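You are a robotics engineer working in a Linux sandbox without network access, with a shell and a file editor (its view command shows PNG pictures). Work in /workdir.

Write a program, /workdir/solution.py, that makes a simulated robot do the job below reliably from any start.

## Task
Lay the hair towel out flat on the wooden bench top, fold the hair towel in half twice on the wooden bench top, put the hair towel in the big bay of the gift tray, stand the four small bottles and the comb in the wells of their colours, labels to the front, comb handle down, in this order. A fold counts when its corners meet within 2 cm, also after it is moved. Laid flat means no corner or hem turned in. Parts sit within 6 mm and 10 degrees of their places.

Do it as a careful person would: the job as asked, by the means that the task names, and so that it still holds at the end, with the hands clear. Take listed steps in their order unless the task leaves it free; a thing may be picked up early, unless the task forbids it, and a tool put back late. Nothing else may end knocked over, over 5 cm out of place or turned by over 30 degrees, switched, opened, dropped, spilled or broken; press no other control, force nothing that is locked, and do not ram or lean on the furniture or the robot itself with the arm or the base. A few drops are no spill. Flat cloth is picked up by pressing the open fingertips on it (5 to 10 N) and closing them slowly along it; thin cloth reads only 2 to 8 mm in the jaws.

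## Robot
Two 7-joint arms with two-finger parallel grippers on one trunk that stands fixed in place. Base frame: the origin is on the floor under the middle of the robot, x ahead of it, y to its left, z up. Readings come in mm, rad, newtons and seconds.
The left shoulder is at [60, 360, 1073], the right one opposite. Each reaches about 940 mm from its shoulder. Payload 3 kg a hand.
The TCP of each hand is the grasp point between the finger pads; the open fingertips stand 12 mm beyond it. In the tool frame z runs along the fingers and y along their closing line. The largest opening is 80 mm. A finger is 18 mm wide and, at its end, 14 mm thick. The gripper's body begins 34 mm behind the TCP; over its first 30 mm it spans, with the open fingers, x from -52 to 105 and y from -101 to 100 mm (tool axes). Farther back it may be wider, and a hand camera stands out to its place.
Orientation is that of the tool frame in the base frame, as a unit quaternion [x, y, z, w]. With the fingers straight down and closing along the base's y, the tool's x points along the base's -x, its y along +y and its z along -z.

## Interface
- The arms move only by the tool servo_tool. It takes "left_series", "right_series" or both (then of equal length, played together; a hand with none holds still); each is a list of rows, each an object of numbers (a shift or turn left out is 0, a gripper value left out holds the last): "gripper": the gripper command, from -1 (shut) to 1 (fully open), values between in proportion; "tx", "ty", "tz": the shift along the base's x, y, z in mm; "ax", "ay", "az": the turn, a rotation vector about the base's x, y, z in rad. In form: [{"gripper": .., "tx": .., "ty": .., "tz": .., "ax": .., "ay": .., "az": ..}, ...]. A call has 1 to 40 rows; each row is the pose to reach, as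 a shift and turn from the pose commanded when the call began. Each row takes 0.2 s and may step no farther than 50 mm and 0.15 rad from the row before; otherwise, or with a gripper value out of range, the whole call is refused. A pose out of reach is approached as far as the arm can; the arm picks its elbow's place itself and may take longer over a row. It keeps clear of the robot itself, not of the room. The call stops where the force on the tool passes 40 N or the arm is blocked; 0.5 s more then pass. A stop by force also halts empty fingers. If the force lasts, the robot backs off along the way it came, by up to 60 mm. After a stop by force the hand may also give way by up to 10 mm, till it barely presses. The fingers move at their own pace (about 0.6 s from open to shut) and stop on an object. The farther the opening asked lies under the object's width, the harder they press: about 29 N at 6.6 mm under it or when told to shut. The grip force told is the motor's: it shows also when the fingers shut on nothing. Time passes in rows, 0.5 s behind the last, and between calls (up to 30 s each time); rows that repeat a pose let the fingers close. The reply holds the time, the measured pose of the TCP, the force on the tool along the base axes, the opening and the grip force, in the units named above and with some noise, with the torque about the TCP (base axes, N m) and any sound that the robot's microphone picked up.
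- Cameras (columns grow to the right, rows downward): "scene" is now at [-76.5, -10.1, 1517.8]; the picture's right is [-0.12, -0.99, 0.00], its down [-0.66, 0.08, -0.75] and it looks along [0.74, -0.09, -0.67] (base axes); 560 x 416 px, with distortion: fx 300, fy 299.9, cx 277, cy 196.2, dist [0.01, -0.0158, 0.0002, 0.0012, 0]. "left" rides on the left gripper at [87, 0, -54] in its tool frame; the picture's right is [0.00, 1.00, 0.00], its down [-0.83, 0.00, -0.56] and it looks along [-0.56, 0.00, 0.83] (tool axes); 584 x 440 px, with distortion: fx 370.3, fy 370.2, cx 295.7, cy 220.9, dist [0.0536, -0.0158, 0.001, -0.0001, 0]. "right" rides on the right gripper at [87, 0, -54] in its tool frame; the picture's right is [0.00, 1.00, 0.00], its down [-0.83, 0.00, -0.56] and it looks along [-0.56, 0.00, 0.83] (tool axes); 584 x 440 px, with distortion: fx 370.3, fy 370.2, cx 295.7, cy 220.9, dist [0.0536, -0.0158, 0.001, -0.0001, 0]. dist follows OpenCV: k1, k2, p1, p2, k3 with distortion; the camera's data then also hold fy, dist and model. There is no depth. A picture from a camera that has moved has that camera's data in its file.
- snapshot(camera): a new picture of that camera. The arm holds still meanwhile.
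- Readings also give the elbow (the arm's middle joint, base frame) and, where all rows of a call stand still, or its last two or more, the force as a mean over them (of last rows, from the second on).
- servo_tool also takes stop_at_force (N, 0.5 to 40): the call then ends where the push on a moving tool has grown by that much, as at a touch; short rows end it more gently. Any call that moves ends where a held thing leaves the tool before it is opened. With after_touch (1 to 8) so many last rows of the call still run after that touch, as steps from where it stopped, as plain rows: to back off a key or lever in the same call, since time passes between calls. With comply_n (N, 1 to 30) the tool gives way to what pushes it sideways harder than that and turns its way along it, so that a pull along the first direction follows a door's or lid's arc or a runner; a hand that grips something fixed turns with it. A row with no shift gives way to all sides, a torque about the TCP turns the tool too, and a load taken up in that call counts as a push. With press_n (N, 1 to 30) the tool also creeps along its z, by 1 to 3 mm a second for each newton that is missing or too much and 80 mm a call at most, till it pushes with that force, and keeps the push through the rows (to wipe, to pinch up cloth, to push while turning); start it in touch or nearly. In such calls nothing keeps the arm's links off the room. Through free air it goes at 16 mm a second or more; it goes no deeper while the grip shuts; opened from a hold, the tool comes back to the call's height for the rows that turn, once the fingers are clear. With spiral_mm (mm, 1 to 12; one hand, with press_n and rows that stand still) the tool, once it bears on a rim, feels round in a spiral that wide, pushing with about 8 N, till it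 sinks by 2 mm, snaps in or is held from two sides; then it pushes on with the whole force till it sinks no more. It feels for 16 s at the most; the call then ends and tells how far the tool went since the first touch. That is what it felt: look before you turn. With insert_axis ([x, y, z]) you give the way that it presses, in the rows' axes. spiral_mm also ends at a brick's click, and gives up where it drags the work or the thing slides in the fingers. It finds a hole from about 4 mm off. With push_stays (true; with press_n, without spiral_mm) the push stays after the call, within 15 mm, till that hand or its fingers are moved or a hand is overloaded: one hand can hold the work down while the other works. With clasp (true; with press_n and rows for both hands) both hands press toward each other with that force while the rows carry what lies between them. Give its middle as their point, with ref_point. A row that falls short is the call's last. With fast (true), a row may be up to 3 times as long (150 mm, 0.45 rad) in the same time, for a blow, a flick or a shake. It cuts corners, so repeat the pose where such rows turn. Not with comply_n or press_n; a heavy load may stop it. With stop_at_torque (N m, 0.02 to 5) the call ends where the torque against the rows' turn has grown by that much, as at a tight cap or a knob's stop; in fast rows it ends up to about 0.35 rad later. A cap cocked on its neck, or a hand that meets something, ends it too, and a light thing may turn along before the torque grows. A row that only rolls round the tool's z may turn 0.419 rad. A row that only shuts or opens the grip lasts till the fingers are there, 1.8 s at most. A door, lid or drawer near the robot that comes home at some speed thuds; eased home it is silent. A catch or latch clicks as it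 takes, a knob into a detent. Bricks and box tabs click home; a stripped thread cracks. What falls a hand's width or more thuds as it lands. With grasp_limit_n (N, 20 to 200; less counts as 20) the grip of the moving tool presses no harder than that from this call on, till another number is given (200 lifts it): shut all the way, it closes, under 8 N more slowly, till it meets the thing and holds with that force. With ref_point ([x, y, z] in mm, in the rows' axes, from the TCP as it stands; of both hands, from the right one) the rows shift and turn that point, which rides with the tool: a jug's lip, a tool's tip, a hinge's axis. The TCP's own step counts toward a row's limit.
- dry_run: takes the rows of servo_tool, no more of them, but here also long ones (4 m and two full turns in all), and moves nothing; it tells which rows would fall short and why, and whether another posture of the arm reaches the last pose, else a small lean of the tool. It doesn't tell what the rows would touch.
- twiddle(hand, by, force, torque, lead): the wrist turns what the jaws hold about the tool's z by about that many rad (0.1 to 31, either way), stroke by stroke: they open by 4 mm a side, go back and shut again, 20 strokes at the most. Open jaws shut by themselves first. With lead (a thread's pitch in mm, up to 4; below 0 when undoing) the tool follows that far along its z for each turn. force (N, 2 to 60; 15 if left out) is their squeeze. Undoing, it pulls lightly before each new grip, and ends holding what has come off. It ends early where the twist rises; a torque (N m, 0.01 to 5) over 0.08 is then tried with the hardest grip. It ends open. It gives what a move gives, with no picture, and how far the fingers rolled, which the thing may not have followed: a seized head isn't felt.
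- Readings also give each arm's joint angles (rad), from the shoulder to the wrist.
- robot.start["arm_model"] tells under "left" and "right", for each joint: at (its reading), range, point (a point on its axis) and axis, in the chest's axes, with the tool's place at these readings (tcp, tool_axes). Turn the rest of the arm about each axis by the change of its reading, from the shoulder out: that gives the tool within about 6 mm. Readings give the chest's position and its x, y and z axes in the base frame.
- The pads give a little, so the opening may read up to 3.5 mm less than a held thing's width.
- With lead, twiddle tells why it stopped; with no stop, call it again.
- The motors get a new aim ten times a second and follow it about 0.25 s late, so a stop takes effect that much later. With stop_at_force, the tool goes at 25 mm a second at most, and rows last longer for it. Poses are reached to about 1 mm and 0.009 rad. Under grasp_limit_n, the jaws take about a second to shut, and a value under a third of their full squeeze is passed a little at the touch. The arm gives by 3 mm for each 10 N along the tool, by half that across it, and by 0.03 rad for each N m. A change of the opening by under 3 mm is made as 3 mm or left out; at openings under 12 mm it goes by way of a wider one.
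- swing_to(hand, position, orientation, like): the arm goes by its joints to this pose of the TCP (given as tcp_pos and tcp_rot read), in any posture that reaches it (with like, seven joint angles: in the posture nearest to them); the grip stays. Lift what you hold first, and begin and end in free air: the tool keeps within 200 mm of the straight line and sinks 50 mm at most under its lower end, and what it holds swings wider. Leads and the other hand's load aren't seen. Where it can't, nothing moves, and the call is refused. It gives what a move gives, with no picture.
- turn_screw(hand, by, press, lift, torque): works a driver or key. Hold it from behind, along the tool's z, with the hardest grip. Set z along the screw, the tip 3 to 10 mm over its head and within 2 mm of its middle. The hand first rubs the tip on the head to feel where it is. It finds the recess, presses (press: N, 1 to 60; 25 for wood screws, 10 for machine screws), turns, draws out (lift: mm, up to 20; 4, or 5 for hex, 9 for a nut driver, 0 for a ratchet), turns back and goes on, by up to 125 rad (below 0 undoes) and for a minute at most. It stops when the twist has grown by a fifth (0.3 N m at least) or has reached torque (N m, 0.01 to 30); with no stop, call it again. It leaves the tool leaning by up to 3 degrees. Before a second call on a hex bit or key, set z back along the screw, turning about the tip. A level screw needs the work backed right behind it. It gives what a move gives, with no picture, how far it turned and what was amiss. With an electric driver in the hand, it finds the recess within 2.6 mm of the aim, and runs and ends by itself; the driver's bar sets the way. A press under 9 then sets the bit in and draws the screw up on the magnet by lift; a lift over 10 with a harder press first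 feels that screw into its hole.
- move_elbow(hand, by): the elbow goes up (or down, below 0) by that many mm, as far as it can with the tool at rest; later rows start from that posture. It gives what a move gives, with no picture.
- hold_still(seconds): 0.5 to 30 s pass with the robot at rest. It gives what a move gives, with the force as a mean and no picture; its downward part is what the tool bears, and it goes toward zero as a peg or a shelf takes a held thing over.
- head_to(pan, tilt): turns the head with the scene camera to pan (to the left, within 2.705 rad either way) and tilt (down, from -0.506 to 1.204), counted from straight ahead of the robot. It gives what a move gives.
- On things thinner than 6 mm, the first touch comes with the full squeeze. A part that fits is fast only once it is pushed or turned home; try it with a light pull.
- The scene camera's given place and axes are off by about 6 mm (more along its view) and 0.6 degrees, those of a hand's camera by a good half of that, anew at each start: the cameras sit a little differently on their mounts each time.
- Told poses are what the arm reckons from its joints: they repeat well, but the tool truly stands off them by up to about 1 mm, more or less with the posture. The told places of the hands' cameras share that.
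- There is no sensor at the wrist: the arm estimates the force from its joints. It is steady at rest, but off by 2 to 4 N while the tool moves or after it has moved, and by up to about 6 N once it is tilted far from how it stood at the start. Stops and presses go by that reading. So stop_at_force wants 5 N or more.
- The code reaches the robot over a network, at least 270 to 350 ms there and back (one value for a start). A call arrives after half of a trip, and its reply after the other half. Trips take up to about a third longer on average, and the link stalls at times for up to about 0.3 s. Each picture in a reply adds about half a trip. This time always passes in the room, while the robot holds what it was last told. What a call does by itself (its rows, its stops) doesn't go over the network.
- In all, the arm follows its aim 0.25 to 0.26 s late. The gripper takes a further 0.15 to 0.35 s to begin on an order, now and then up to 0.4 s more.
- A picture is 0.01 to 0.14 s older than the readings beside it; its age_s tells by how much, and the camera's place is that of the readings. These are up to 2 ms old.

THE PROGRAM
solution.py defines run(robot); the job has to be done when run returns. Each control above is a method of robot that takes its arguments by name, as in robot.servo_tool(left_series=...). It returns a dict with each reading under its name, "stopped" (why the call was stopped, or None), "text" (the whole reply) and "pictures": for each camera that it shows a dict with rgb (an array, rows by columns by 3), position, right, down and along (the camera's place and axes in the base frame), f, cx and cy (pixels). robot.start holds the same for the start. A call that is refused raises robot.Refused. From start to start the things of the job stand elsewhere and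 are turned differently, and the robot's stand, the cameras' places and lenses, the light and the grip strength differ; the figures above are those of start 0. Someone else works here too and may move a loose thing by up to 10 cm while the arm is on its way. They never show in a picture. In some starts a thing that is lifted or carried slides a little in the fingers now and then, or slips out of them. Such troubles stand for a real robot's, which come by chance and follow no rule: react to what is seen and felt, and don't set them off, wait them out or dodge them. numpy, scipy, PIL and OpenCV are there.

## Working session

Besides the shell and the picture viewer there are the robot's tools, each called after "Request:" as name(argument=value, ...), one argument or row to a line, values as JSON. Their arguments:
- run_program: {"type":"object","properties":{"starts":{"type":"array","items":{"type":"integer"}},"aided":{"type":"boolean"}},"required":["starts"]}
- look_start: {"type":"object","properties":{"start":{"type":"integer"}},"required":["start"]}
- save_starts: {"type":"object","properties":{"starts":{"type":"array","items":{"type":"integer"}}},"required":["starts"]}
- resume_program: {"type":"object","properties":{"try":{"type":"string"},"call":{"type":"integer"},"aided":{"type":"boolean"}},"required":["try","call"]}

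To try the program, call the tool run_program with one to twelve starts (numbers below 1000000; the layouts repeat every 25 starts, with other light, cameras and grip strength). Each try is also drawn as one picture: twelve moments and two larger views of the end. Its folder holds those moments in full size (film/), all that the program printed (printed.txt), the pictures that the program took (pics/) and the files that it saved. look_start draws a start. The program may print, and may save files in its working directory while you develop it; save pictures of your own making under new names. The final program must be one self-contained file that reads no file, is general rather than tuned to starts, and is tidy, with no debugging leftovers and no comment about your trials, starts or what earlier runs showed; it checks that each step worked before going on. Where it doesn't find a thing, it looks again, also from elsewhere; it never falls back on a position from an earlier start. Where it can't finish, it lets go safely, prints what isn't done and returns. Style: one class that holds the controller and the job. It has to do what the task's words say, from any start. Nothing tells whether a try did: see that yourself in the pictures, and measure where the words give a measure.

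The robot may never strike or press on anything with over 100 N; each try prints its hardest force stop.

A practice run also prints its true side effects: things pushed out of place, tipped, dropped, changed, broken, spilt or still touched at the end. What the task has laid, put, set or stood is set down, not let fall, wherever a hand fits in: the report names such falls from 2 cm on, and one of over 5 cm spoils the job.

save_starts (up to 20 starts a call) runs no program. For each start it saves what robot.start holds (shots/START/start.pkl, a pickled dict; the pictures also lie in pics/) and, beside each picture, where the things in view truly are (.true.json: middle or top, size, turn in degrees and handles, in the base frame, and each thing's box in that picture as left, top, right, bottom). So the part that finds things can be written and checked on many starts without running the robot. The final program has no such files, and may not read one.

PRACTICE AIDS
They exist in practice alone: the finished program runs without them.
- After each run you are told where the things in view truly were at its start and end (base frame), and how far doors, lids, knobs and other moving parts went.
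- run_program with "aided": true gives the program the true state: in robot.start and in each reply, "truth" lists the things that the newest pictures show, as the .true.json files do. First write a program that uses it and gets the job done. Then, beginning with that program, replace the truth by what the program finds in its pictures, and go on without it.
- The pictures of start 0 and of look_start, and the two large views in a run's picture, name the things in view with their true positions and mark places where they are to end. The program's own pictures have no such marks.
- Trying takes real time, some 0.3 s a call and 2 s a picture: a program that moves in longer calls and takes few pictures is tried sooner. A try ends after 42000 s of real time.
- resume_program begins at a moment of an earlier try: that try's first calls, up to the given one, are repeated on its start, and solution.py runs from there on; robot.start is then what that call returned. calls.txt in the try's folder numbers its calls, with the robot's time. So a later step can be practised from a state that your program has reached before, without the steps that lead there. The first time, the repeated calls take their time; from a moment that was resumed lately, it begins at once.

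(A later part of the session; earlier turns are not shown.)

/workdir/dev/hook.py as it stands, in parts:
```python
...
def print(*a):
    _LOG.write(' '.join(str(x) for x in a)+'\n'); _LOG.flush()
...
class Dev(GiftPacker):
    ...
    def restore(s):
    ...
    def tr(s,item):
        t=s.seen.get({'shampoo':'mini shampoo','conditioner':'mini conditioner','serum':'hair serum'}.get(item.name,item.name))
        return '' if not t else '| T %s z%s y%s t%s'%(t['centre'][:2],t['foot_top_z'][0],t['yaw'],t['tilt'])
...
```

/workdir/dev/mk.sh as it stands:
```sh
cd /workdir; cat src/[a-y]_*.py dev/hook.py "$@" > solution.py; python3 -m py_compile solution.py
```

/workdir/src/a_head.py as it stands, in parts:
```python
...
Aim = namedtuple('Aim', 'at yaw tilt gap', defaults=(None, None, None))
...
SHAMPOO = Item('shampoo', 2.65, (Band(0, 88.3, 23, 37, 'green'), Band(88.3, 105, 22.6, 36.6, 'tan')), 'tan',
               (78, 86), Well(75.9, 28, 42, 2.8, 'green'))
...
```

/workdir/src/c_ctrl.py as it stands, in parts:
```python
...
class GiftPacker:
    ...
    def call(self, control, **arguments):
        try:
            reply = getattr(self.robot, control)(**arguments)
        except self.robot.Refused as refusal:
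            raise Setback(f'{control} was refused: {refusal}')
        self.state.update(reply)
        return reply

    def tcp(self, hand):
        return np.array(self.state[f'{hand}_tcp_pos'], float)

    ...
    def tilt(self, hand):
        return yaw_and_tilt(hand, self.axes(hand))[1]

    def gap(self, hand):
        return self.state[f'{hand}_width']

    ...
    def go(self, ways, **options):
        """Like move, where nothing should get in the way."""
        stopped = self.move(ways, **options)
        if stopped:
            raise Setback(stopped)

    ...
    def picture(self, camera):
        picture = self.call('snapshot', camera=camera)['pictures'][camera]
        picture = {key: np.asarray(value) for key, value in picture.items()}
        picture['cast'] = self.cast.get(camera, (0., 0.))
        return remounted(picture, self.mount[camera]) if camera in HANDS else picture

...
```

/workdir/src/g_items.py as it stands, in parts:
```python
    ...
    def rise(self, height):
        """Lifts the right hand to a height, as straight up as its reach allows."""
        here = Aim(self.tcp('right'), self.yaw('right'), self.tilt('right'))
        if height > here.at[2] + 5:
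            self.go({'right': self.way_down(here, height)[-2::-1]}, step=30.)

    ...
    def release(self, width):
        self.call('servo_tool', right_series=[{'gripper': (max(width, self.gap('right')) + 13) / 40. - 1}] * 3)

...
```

View /workdir/runs/035_start119/film.png

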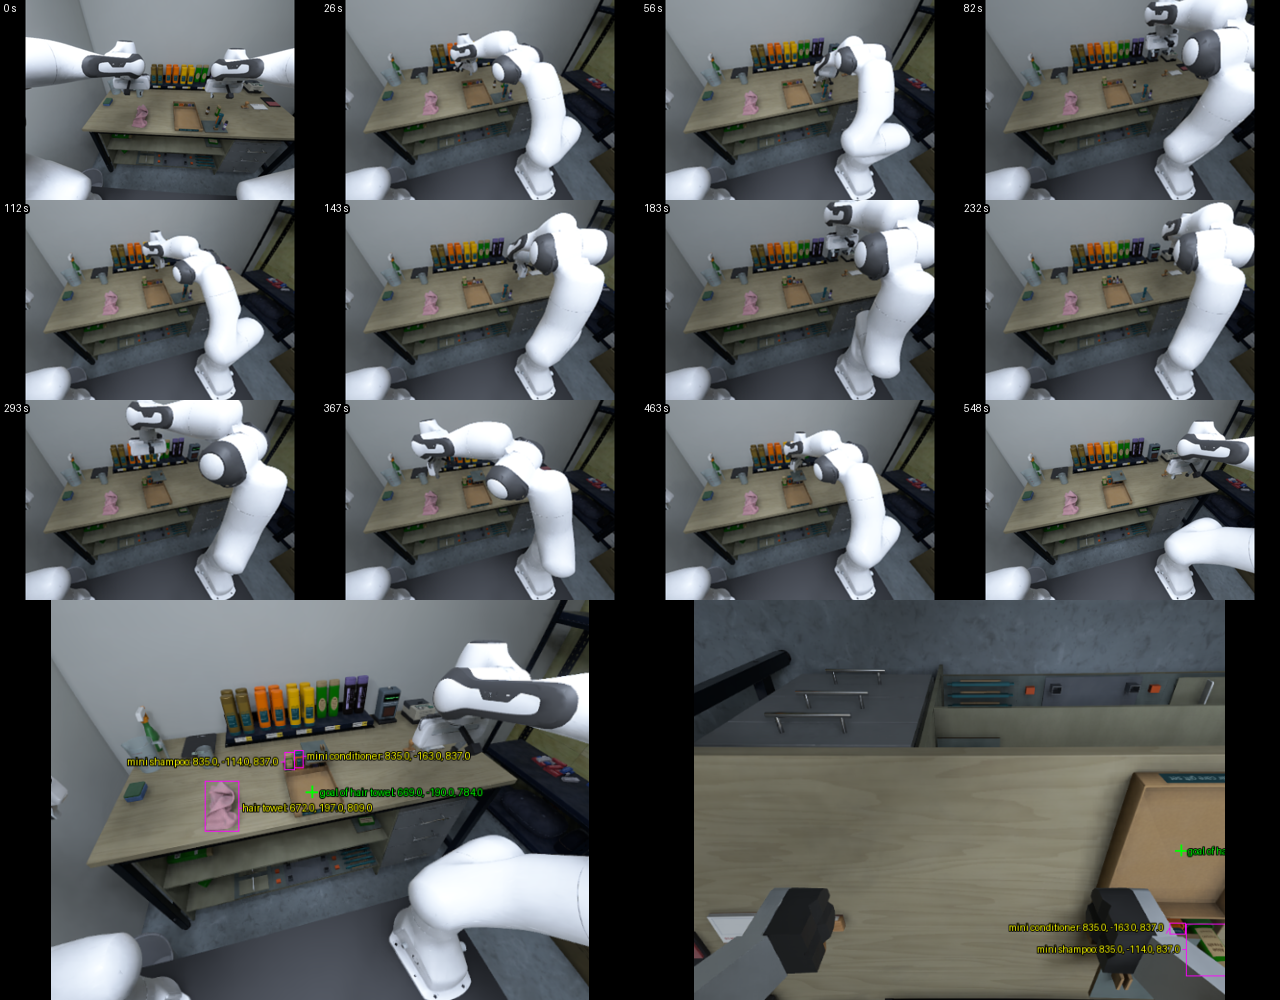

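```bash
cd /workdir && cat > dev/b4.py <<'E'
def run(robot):
    j=Dev(robot); j.restore()
    for k,F in enumerate((60.,25.,25.,25.)):
        j.call('servo_tool',right_series=[{'gripper':-1.}]*2,grasp_limit_n=F)
        p=j.tcp('right'); print(F,j.gap('right'),j.state['right_grip_force'])
        try:
            j.rise(p[2]+150); j.picture('right'); print(j.gap('right'),j.tr(SHAMPOO))
            j.go({'right':Aim(p,None,j.tilt('right'))},step=20.,rest=1); j.release(23.)
        except Setback as e:
            j.picture('right'); print(e,j.tcp('right')-p,j.tr(SHAMPOO)); break
E
sh dev/mk.sh dev/b4.py
```

```text
(no output)
```

Request:
resume_program(
  try="035_start112",
  call=48,
  aided=true,
)

```text
start 112: the program ran to its end; ended at 109 s after 3 calls; force stops 0; side effects: none; picture: runs/036_start112/film.png
truly, at the start (base frame, mm): hair towel middle [694.0, 206.0, 809.0], its own corners [[791.0, 265.0, 783.0], [675.0, 179.0, 783.0], [582.0, 262.0, 783.0], [820.0, 198.0, 790.0]], 19% lying open; wooden bench top top [770.0, -50.0, 780.0], turned -90.0 degrees; big bay of the gift tray top [667.0, -140.0, 784.0], turned -90.0 degrees; mini shampoo middle [721.0, -359.0, 833.0], turned -141.0 degrees; mini conditioner middle [628.0, -395.0, 841.0], turned -105.0 degrees; hair oil middle [616.0, -285.0, 829.0], turned 165.0 degrees; hair serum middle [568.0, -415.0, 833.0], turned -90.0 degrees; comb middle [568.0, -359.0, 855.0], turned -90.0 degrees; kit board middle [600.0, -355.0, 795.0], turned -90.0 degrees; gift tray middle [705.0, -140.0, 798.0], turned -90.0 degrees; lab beaker middle [995.0, 325.0, 827.0], turned -180.0 degrees
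truly, at the end (base frame, mm): hair towel middle [694.0, 206.0, 809.0], its own corners [[791.0, 265.0, 783.0], [675.0, 179.0, 783.0], [582.0, 262.0, 783.0], [820.0, 198.0, 790.0]], 19% lying open; wooden bench top top [770.0, -50.0, 780.0], turned -90.0 degrees; big bay of the gift tray top [666.0, -140.0, 784.0], turned -90.0 degrees; mini shampoo middle [728.0, -363.0, 833.0], turned -143.0 degrees; mini conditioner middle [628.0, -395.0, 841.0], turned -105.0 degrees; hair oil middle [832.0, -156.0, 825.0], turned -179.0 degrees; hair serum middle [568.0, -415.0, 833.0], turned -90.0 degrees; comb middle [568.0, -358.0, 855.0], turned -90.0 degrees; kit board middle [600.0, -355.0, 795.0], turned -90.0 degrees; gift tray middle [704.0, -140.0, 798.0], turned -90.0 degrees; rubber stamp middle [850.0, -720.0, 819.0], turned -90.0 degrees
```

```bash
cd /workdir && cat runs/036*/log.txt | cut -c1-200
```

```text
restored /workdir/runs/035_start112/states.pkl 48
60.0 23.1 24.6
   #50 stopped stopped in row 5 (right hand): the held thing left the tool; the commanded pose is now the measured one
stopped in row 5 (right hand): the held thing left the tool; the commanded pose is now the measured one [ 0.2  0.5 82.1] | T [731.0, -367.0] z780.0 y-143.0 t2
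```

```bash
cd /workdir && ls -la . src dev && wc -l src/*.py && cat src/a_head.py
```

```text
.:
total 116
drwxr-xr-x  9 agent agent  4096 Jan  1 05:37 .
drwxr-xr-x 22 root  root   4096 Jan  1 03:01 ..
drwxr-xr-x  2 agent agent  4096 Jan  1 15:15 __pycache__
drwxr-xr-x  2 agent agent  4096 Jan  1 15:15 dev
drwxr-xr-x  2 agent agent  4096 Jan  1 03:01 pics
drwxr-xr-x 94 agent agent  4096 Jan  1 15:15 runs
drwxr-xr-x 29 agent agent  4096 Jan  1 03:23 shots
-rw-r--r--  1 agent agent 81246 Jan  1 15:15 solution.py
drwxr-xr-x  2 agent agent  4096 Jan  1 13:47 src
drwxr-xr-x  3 agent agent  4096 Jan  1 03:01 start0

dev:
total 144
drwxr-xr-x 2 agent agent 4096 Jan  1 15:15 .
drwxr-xr-x 9 agent agent 4096 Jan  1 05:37 ..
-rw-r--r-- 1 agent agent  850 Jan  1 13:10 b1.py
-rw-r--r-- 1 agent agent 1158 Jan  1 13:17 b2.py
-rw-r--r-- 1 agent agent  409 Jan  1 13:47 b3.py
-rw-r--r-- 1 agent agent  542 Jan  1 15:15 b4.py
-rw-r--r-- 1 agent agent 2787 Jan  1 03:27 base0.py
-rw-r--r-- 1 agent agent 5939 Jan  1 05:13 base1.py
-rw-r--r-- 1 agent agent 1837 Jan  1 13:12 bl.py
-rw-r--r-- 1 agent agent 3266 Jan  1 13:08 cal.py
-rw-r--r-- 1 agent agent  850 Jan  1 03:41 cam.py
-rw-r--r-- 1 agent agent  782 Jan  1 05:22 common.py
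-rw-r--r-- 1 agent agent 2732 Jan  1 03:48 exp1.py
-rw-r--r-- 1 agent agent  991 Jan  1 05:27 exp10.py
-rw-r--r-- 1 agent agent 1107 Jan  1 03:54 exp2.py
-rw-r--r-- 1 agent agent 2278 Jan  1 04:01 exp3.py
-rw-r--r-- 1 agent agent 1456 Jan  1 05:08 exp4.py
-rw-r--r-- 1 agent agent 1470 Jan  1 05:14 exp5.py
-rw-r--r-- 1 agent agent 1792 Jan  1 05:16 exp6.py
-rw-r--r-- 1 agent agent 1766 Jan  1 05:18 exp7.py
-rw-r--r-- 1 agent agent  920 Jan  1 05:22 exp8.py
-rw-r--r-- 1 agent agent  684 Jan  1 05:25 exp9.py
-rw-r--r-- 1 agent agent  295 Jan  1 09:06 fl.sh
-rw-r--r-- 1 agent agent 3664 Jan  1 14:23 hook.py
-rw-r--r-- 1 agent agent  270 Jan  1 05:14 last.sh
-rw-r--r-- 1 agent agent  321 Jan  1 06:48 lib.py
-rw-r--r-- 1 agent agent  103 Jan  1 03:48 log.py
-rw-r--r-- 1 agent agent   98 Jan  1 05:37 mk.sh
-rw-r--r-- 1 agent agent  759 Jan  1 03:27 mont.py
-rw-r--r-- 1 agent agent  470 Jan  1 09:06 r1.py
-rw-r--r-- 1 agent agent 1417 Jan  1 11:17 r2.py
-rw-r--r-- 1 agent agent 1204 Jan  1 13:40 t.py
-rw-r--r-- 1 agent agent  609 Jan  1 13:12 t2.py
-rw-r--r-- 1 agent agent  590 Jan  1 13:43 t3.py
-rw-r--r-- 1 agent agent 3496 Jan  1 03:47 vis.py

src:
total 100
drwxr-xr-x 2 agent agent  4096 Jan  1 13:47 .
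drwxr-xr-x 9 agent agent  4096 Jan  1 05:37 ..
-rw-r--r-- 1 agent agent 17130 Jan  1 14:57 a_head.py
-rw-r--r-- 1 agent agent 13165 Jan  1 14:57 b_see.py
-rw-r--r-- 1 agent agent  7720 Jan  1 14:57 b_z_plan.py
-rw-r--r-- 1 agent agent  8364 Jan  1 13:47 c_ctrl.py
-rw-r--r-- 1 agent agent 13949 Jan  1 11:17 d_towel.py
-rw-r--r-- 1 agent agent  4666 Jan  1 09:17 e_fold.py
-rw-r--r-- 1 agent agent 12046 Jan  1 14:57 g_items.py
  340 src/a_head.py
  243 src/b_see.py
  139 src/b_z_plan.py
  174 src/c_ctrl.py
  245 src/d_towel.py
   74 src/e_fold.py
  211 src/g_items.py
 1426 total
"""Fold a hair towel into a gift tray and stand four bottles and a comb in the tray's wells.

Lengths are in mm and angles in degrees, in the robot's base frame. A tool orientation is a
yaw about the vertical and a tilt: the horizontal direction in which the fingers lean, scaled
by the angle of the lean.
"""
from collections import namedtuple
from functools import lru_cache
from itertools import combinations, permutations

import cv2
import numpy as np
from scipy.ndimage import gaussian_filter1d, map_coordinates, maximum_filter1d
from scipy.optimize import least_squares, minimize
from scipy.spatial.transform import Rotation

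# Robot
HANDS = ('left', 'right')
SIDE = {'left': 1, 'right': -1}
SHOULDER = {'left': np.array([60., 360., 1073.]), 'right': np.array([60., -360., 1073.])}
MID_YAW = {'left': -60., 'right': 60.}      # middle of the wrist's range of turn
FINGERS_DOWN = np.diag([-1., 1., -1.])
CAMERA_AT = np.array([87., 0., -54.])       # hand camera in the tool frame
CAMERA_ALONG = np.array([-0.5615, 0., 0.8275])
UPRIGHT = np.zeros(2)
# Boxes round one half (y > 0) of the gripper, in the tool frame; a finger's y counts from its pad.
FINGER = np.array([[(-9, 0, -8), (9, 14, 12)], [(-11, 0, -34), (11, 26, -8)]], float)
PALM = np.array([[(-25, 0, -100), (25, 101, -34)], [(-52, 0, -100), (0, 23, -34)], [(66, 0, -75), (105, 18, -34)],
                 [(0, 0, -100), (90, 12, -58)], [(-55, 0, -260), (55, 95, -100)]], float)

# Bench and towel
BENCH = 780.                                # height of the top
FRONT = 525.                                # x of its front edge
WOOD = (0.04, -0.15)                        # its colour, as colours() gives it in neutral light
LONG, SHORT = 418., 290.
INSET = 35.                                 # a corner is pinched this far from its tip
HEM_INSET = 30.                             # a hem is pinched this far from its ends
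STAGGER = 9.                                # the first fold is set off by this; the second takes it up

Aim = namedtuple('Aim', 'at yaw tilt gap', defaults=(None, None, None))
Corner = namedtuple('Corner', 'tip into angle flaw')
Box = namedtuple('Box', 'middle along length width')
Pinch = namedtuple('Pinch', 'aim cloth drift')
Pose = namedtuple('Pose', 'at axes')
Band = namedtuple('Band', 'low high depth width colour offset', defaults=(0.,))
Well = namedtuple('Well', 'y depth width squareness colour')
Item = namedtuple('Item', 'name squareness bands label holds well shown', defaults=((-1, 999),))
Grips = namedtuple('Grips', 'at axes width cost')
Transfer = namedtuple('Transfer', 'cost item grip width goal')

# The tray's frame: origin on the bench under its middle, x towards the wells.
TRAY = np.array([335., 210., 36.])
BAY = np.array([-37.5, 0., 4.])               # middle of the floor of the big bay
WELL_X, WELL_RIM = 128.8, 28.
BOARD = 8.                                  # thickness of the board on which the comb is kept

# An item's frame: origin in the middle of its foot, z along it, x out of its label or flat side.
SHAMPOO = Item('shampoo', 2.65, (Band(0, 88.3, 23, 37, 'green'), Band(88.3, 105, 22.6, 36.6, 'tan')), 'tan',
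               (78, 86), Well(75.9, 28, 42, 2.8, 'green'))
CONDITIONER = Item('conditioner', 2.65, (Band(0, 88.3, 23, 37, 'orange'), Band(88.3, 105, 22.6, 36.6, 'teal')), 'teal',
                   (78, 86), Well(26.9, 28, 42, 2.8, 'orange'))
OIL = Item('hair oil', 2., (Band(0, 27, 28, 28, 'glass'), Band(27, 53, 28, 28, 'white'),
                            Band(53, 62, 28, 28, 'amber'), Band(68, 83, 18, 18, 'black')), None,
           (55, 79), Well(-17.1, 32.5, 32.5, 2., 'glass'))
SERUM = Item('serum', 2., (Band(0, 27.5, 20, 20, 'purple'), Band(27.5, 52.5, 20, 20, 'white'),
                           Band(52.5, 73.5, 20, 20, 'purple'), Band(73.5, 91, 18, 18, 'black')), None,
             (64, 85), Well(-51.9, 24, 24, 2., 'purple'))
COMB = Item('comb', 12., (Band(0, 51, 6, 18, 'teal'), Band(55, 133, 3.2, 16.6, 'teal', 7.3), Band(51, 135, 6, 8, 'teal', -5)),
            None, (112, 124), Well(-86.1, 22, 9.5, 12., 'teal'))
ITEMS = (SERUM, OIL, SHAMPOO, CONDITIONER, COMB)
CLEAR = 925.                                # nothing that the job handles stands taller than this
FOUND = 0.2                                 # a fit of less merit is doubtful
SURE = 0.4                                  # a fit of this merit needs no rival
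TRAY_SUPPORT = 0.35                         # the least share of the tray's edges that a fit must find
STOP_COST = 35.                             # of putting an item down on the way, in degrees of awkwardness
PRINT_SPAN = 106.                           # the round labels bear their print twice, each this wide

# Ranges of the three values of colours(), the brightness counted from that of the wood.
PALETTE = {'green': ((-9, -0.3), (-9, -0.35), (-9, 9)), 'orange': ((0.42, 9), (-9, -0.3), (-9, 9)),
           'teal': ((-9, -0.36), (-0.08, 9), (-9, 9)), 'purple': ((-0.06, 0.13), (0.16, 9), (-1.3, 9)),
           'white': ((-0.04, 0.04), (-0.06, 0.1), (-0.5, 9)), 'black': ((-0.1, 0.1), (-0.15, 0.15), (-9, -1.35)),
           'amber': ((0.17, 0.42), (-1.2, -0.42), (-1.5, -0.4)), 'glass': ((0.05, 0.42), (-1.2, -0.2), (-1.5, -0.4)),
           'tan': ((0.09, 0.16), (-0.5, -0.26), (-1., 9)), 'card': ((0.15, 0.3), (-0.6, -0.22), (-9, 9))}


# ---------------------------------------------------------------- geometry

def vec(*values):
    return np.array(values, float)


def norm(v):
    return float(np.linalg.norm(v))


def unit(v):
    return np.asarray(v, float) / norm(v)


def heading(v):
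    return float(np.degrees(np.arctan2(v[1], v[0])))


def direction(angle):
    return vec(np.cos(np.radians(angle)), np.sin(np.radians(angle)))


def right_of(v):
    return vec(v[1], -v[0])


def wrap(angle, middle=0., period=360.):
    return (angle - middle + period / 2) % period - period / 2 + middle


def cross(a, b):
    return a[..., 0] * b[..., 1] - a[..., 1] * b[..., 0]


def turn(axis, angle):
    return Rotation.from_rotvec(unit(axis) * np.radians(angle)).as_matrix()


def tool_axes(yaw, tilt):
    lean = Rotation.from_rotvec(np.radians([tilt[1], -tilt[0], 0.])).as_matrix()
    return lean @ turn((0, 0, 1), yaw) @ FINGERS_DOWN


def yaw_and_tilt(hand, axes):
    """The inverse of tool_axes, for one orientation or a stack of them."""
    fingers = axes[..., 2]
    level = np.maximum(np.linalg.norm(fingers[..., :2], axis=-1, keepdims=True), 1e-9)
    yaw = np.degrees(np.arctan2(-axes[..., 1, 0] - axes[..., 0, 1], axes[..., 1, 1] - axes[..., 0, 0]))
    return wrap(yaw, MID_YAW[hand]), fingers[..., :2] / level * np.degrees(np.arctan2(level, -fingers[..., 2:]))


def stretch(hand, at, axes):
    """How far the wrist behind a tool pose is from the shoulder, as a share of the arm's length."""
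    wrist = at - 207. * axes[..., 2] - SHOULDER[hand]
    depth = (wrist * axes[..., 2]).sum(-1)
    return np.hypot(np.sqrt((wrist ** 2).sum(-1) - depth ** 2) - 88., depth) / 719.


def in_reach(hand, at, axes):
    return stretch(hand, at, axes) < 0.974


def least_tilt(hand, at, yaw, along=None, most=45):
    """The smallest lean (away from the shoulder, or along a line) that reaches; None if none does."""
    outward = unit((at - SHOULDER[hand])[:2])
    if along is not None:
        outward = along * np.sign(along @ outward)
    for angle in range(most + 1):
        if in_reach(hand, at, tool_axes(yaw, angle * outward)):
            return angle * outward
    return None


# ---------------------------------------------------------------- pictures

def project(picture, points):
    """Pixel coordinates of points in space."""
    axes = np.array([picture['right'], picture['down'], picture['along']])
    local = (np.asarray(points, float) - picture['position']) @ axes.T
    depth = np.maximum(local[..., 2], 1e-3)
    x, y = local[..., 0] / depth, local[..., 1] / depth
    k1, k2, p1, p2, k3 = picture['dist']
    r2 = np.minimum(x * x + y * y, 2.5)
    radial = 1 + r2 * (k1 + r2 * (k2 + r2 * k3))
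    u = x * radial + 2 * p1 * x * y + p2 * (r2 + 2 * x * x)
    v = y * radial + p1 * (r2 + 2 * y * y) + 2 * p2 * x * y
    return np.stack([picture['f'] * u + picture['cx'], picture['fy'] * v + picture['cy']], -1)


def at_height(xy, z):
    xy = np.asarray(xy, float)
    return np.concatenate([xy, np.full(xy.shape[:-1] + (1,), z)], -1)


def sample(picture, image, points, outside=0.):
    """Values of a one-channel image where the points in space appear."""
    uv = project(picture, points)
    return map_coordinates(image, [uv[..., 1], uv[..., 0]], order=1, cval=outside)


def colours(picture, blur=0.8):
    """Log ratios of red and of blue to green, which shadows leave alone, and log brightness."""
    log = np.log(cv2.GaussianBlur(picture['rgb'].astype(np.float32), (0, 0), blur) + 3)
    cast = picture.get('cast', (0., 0.))
    return log[..., 0] - log[..., 1] - cast[0], log[..., 2] - log[..., 1] - cast[1], log[..., 1]


def colour_cast(picture, right, left):
    """A camera's tint, from a stretch of the bench between two values of y that is mostly bare."""
    grid = at_height(np.mgrid[FRONT + 15:900:6, right:left:6].reshape(2, -1).T, BENCH)
    red, blue = (sample(picture, tint, grid, np.nan) for tint in colours({**picture, 'cast': (0., 0.)}, 2.)[:2])
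    low, high = np.nanpercentile(red + blue, (10, 35))
    wood = (red + blue >= low) & (red + blue <= high)
    return np.median(red[wood]) - WOOD[0], np.median(blue[wood]) - WOOD[1]


def pinkness(picture):
    red, blue, _ = colours(picture)
    return np.minimum.reduce([red + 0.65 * blue - 0.15, red - 0.11, blue + 0.12, 0.75 * red + 0.14 - blue])


def towel_outline(picture, low, high, z=BENCH + 3):
    """Outline of the largest pink patch in a window of the bench: anticlockwise, a point per mm."""
    grid = np.stack(np.meshgrid(np.arange(low[0], high[0]), np.arange(low[1], high[1]), indexing='ij'), -1)
    mask = (sample(picture, pinkness(picture), at_height(grid, z), -1.) > 0).astype(np.uint8)
    mask = cv2.morphologyEx(mask, cv2.MORPH_CLOSE, np.ones((3, 3), np.uint8))
    contours = cv2.findContours(mask, cv2.RETR_EXTERNAL, cv2.CHAIN_APPROX_NONE)[0]
    if not contours or max(map(cv2.contourArea, contours)) < 1200:
        return None
    ring = gaussian_filter1d(max(contours, key=cv2.contourArea)[:, 0, ::-1] + np.asarray(low, float), 1., 0, mode='wrap')
    ring = np.vstack([ring, ring[:1]])
    run = np.r_[0, np.cumsum(np.linalg.norm(np.diff(ring, axis=0), axis=1))]
    ring = np.stack([np.interp(np.arange(run[-1]), run, ring[:, k]) for k in (0, 1)], 1)
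    if area(ring) < 0:
        ring = ring[::-1]
    # Seen at a slant, the thickness of the cloth widens its outline.
    along = np.roll(ring, -4, 0) - np.roll(ring, 4, 0)
    inward = np.stack([-along[:, 1], along[:, 0]], 1) / np.maximum(np.linalg.norm(along, axis=1), 1e-6)[:, None]
    slant = np.abs(((ring - picture['position'][:2]) * inward).sum(1)) / (picture['position'][2] - z)
    return ring + inward * np.minimum(2.5 * slant, 4.)[:, None]


def area(ring):
    return float(cross(ring, np.roll(ring, -1, 0)).sum() / 2)


def towel_corners(picture, ring):
    """The points of an outline; the lower its flaw, the more a point is like a free, flat corner."""
    before, after = ring - np.roll(ring, 14, 0), np.roll(ring, -14, 0) - ring
    bend = np.degrees(np.arctan2(cross(before, after), (before * after).sum(1)))
    brightness = colours(picture, 1.3)[2]
    patch = np.array([(s, t) for s in range(7, 48, 3) for t in range(7, 48, 3) if s + t < 62], float)
    found = []
    for i in np.flatnonzero((bend > 40) & (bend == maximum_filter1d(bend, 25, mode='wrap'))):
        middles, sides, crooked = [], [], 0.
        for sense in (-1, 1):
            edge = ring[(i + sense * np.arange(6, 42)) % len(ring)]
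            middle = edge.mean(0)
            side = np.linalg.svd(edge - middle, full_matrices=False)[2][0]
            middles.append(middle)
            sides.append(side * np.sign(side @ (middle - ring[i])))
            crooked = max(crooked, np.abs(cross(edge - middle, side)).max())
        angle = np.degrees(np.arccos(np.clip(sides[0] @ sides[1], -1, 1)))
        if angle > 140:
            continue
        into = unit(sides[0] + sides[1])
        near = ring[(i + np.arange(-12, 13)) % len(ring)]
        tip = near[np.argmin(near @ into)]
        blunt = 12.
        if angle > 60:
            meet = middles[0] + sides[0] * cross(middles[1] - middles[0], sides[1]) / cross(sides[0], sides[1])
            blunt = norm(meet - tip)
            tip = meet if blunt < 8 else tip
        rough = sample(picture, brightness, at_height(tip + patch @ np.array(sides), BENCH + 5)).std()
        flaw = ((angle - 88) / 12) ** 2 + (crooked / 2.5) ** 2 + (blunt / 4) ** 2 + (rough / 0.06) ** 2
        found.append(Corner(tip, into, angle, flaw))
    return sorted(found, key=lambda corner: corner.flaw)


def hem_clarity(picture, start, end):
    """How plainly an edge of the cloth, on the bench or on other cloth, runs from start to end."""
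    brightness = colours(picture, 0.7)[2]
    along = unit(end - start)
    strip = (np.linspace(start, end, 100)[14:66, None]
             + np.arange(-30, 31)[None, :, None] * vec(-along[1], along[0]))
    shade = gaussian_filter1d(sample(picture, brightness, at_height(strip, BENCH + 7)), 1.5, 0)
    pink = sample(picture, pinkness(picture), at_height(strip, BENCH + 7), -1.) > 0
    line = np.minimum(shade[:, :-16], shade[:, 16:]) - shade[:, 8:-8]
    clarity = np.where(pink[:, :-16] != pink[:, 16:], 0.2, line * pink[:, 8:-8]).max(1)
    return float(np.percentile(clarity, 15))


def bare_hem(ring, right, left):
    """Whether the outline runs from one corner to the other as a single, gently bent long hem."""
    first, last = (np.argmin(np.linalg.norm(ring - corner.tip, axis=1)) for corner in (left, right))
    edge = np.roll(ring, -first, 0)[:(last - first) % len(ring) + 1:20]
    if abs(((last - first) % len(ring)) - LONG) > 25:
        return False
    steps = np.diff(edge[1:], axis=0)
    return np.abs(cross(steps[:-1], steps[1:])).max() < 0.3 * 20 ** 2


def box_round(ring, along):
    """The rectangle round an outline whose length runs in a given direction."""
    axes = np.array([along, right_of(along)])
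    low, high = (ring @ axes.T).min(0), (ring @ axes.T).max(0)
    return Box((low + high) / 2 @ axes, along, *(high - low))


def point_towards(ring, away, near=None):
    """Where an outline reaches farthest in a direction, as a corner to pinch."""
    reach = ring @ away
    if near is not None:
        reach = np.where(np.linalg.norm(ring - near, axis=1) < 45, reach, -np.inf)
    i = int(np.argmax(reach))
    around = ring[(i + np.arange(-30, 31)) % len(ring)]
    i += int(np.flatnonzero(around @ away > ring[i] @ away - 8).mean()) - 30
    tip, before, after = ring[np.array([i, i - 60, i + 60]) % len(ring)]
    angle = abs(wrap(heading(before - tip) - heading(after - tip)))
    into = unit(unit(before - tip) + unit(after - tip)) if angle < 140 else -away
    return Corner(tip, into, angle, np.inf)


def mount_error(picture, tcp, axes, gap):
    """Shift (along its own axes) and roll of a hand camera that put the finger pads where they show."""
    log = np.log(cv2.GaussianBlur(picture['rgb'].astype(np.float32).sum(2), (0, 0), 0.7) + 30)
    across, down = cv2.Sobel(log, -1, 1, 0) / 8, cv2.Sobel(log, -1, 0, 1) / 8
    marks, seen = [], []
    for side in (-1, 1):
        pad = tcp + np.array([[9, side * (gap / 2 + 5), 12], [-8, side * gap / 2, 9]]) @ axes.T
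        (u_end, v_end), (u_face, v_face) = np.round(project(picture, pad))
        end = cv2.getRectSubPix(cv2.blur(np.clip(-down, -.3, .3), (27, 1)), (101, 101), (u_end, v_end))
        face = cv2.getRectSubPix(cv2.blur(np.clip(-side * across, -.3, .3), (1, 17)), (101, 101), (u_face, v_face))
        fit = (np.minimum(end, face) + 0.3 * (end + face))[4:-4, 4:-4]
        row, column = np.add(np.unravel_index(np.argmax(fit), fit.shape), 4)
        if min(end[row, column], face[row, column]) < 0.035:
            return None
        steps = np.arange(-3, 4)
        marks.append(pad)
        seen += [v_end + row - 50 + np.average(steps, weights=np.maximum(end[row + steps, column], 0) ** 2),
                 u_face + column - 50 + np.average(steps, weights=np.maximum(face[row, column + steps], 0) ** 2)]

    def misfit(error):
        pixels = project(remounted(picture, np.insert(error, 3, (0., 0.))), np.array(marks))
        return np.stack([pixels[:, 0, 1], pixels[:, 1, 0]], 1).ravel() - seen

    error = least_squares(misfit, np.zeros(4)).x
    return np.insert(error, 3, (0., 0.)) if norm(error[:3]) < 16 and abs(error[3]) < 1.5 else None


def remounted(picture, error):
    """A picture whose camera is shifted along its own axes and turned about them."""
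    axes = np.array([picture['right'], picture['down'], picture['along']])
    right, down, along = Rotation.from_rotvec(np.radians(error[3:]) @ axes).apply(axes)
    return {**picture, 'position': picture['position'] + error[:3] @ axes, 'right': right, 'down': down, 'along': along}
```

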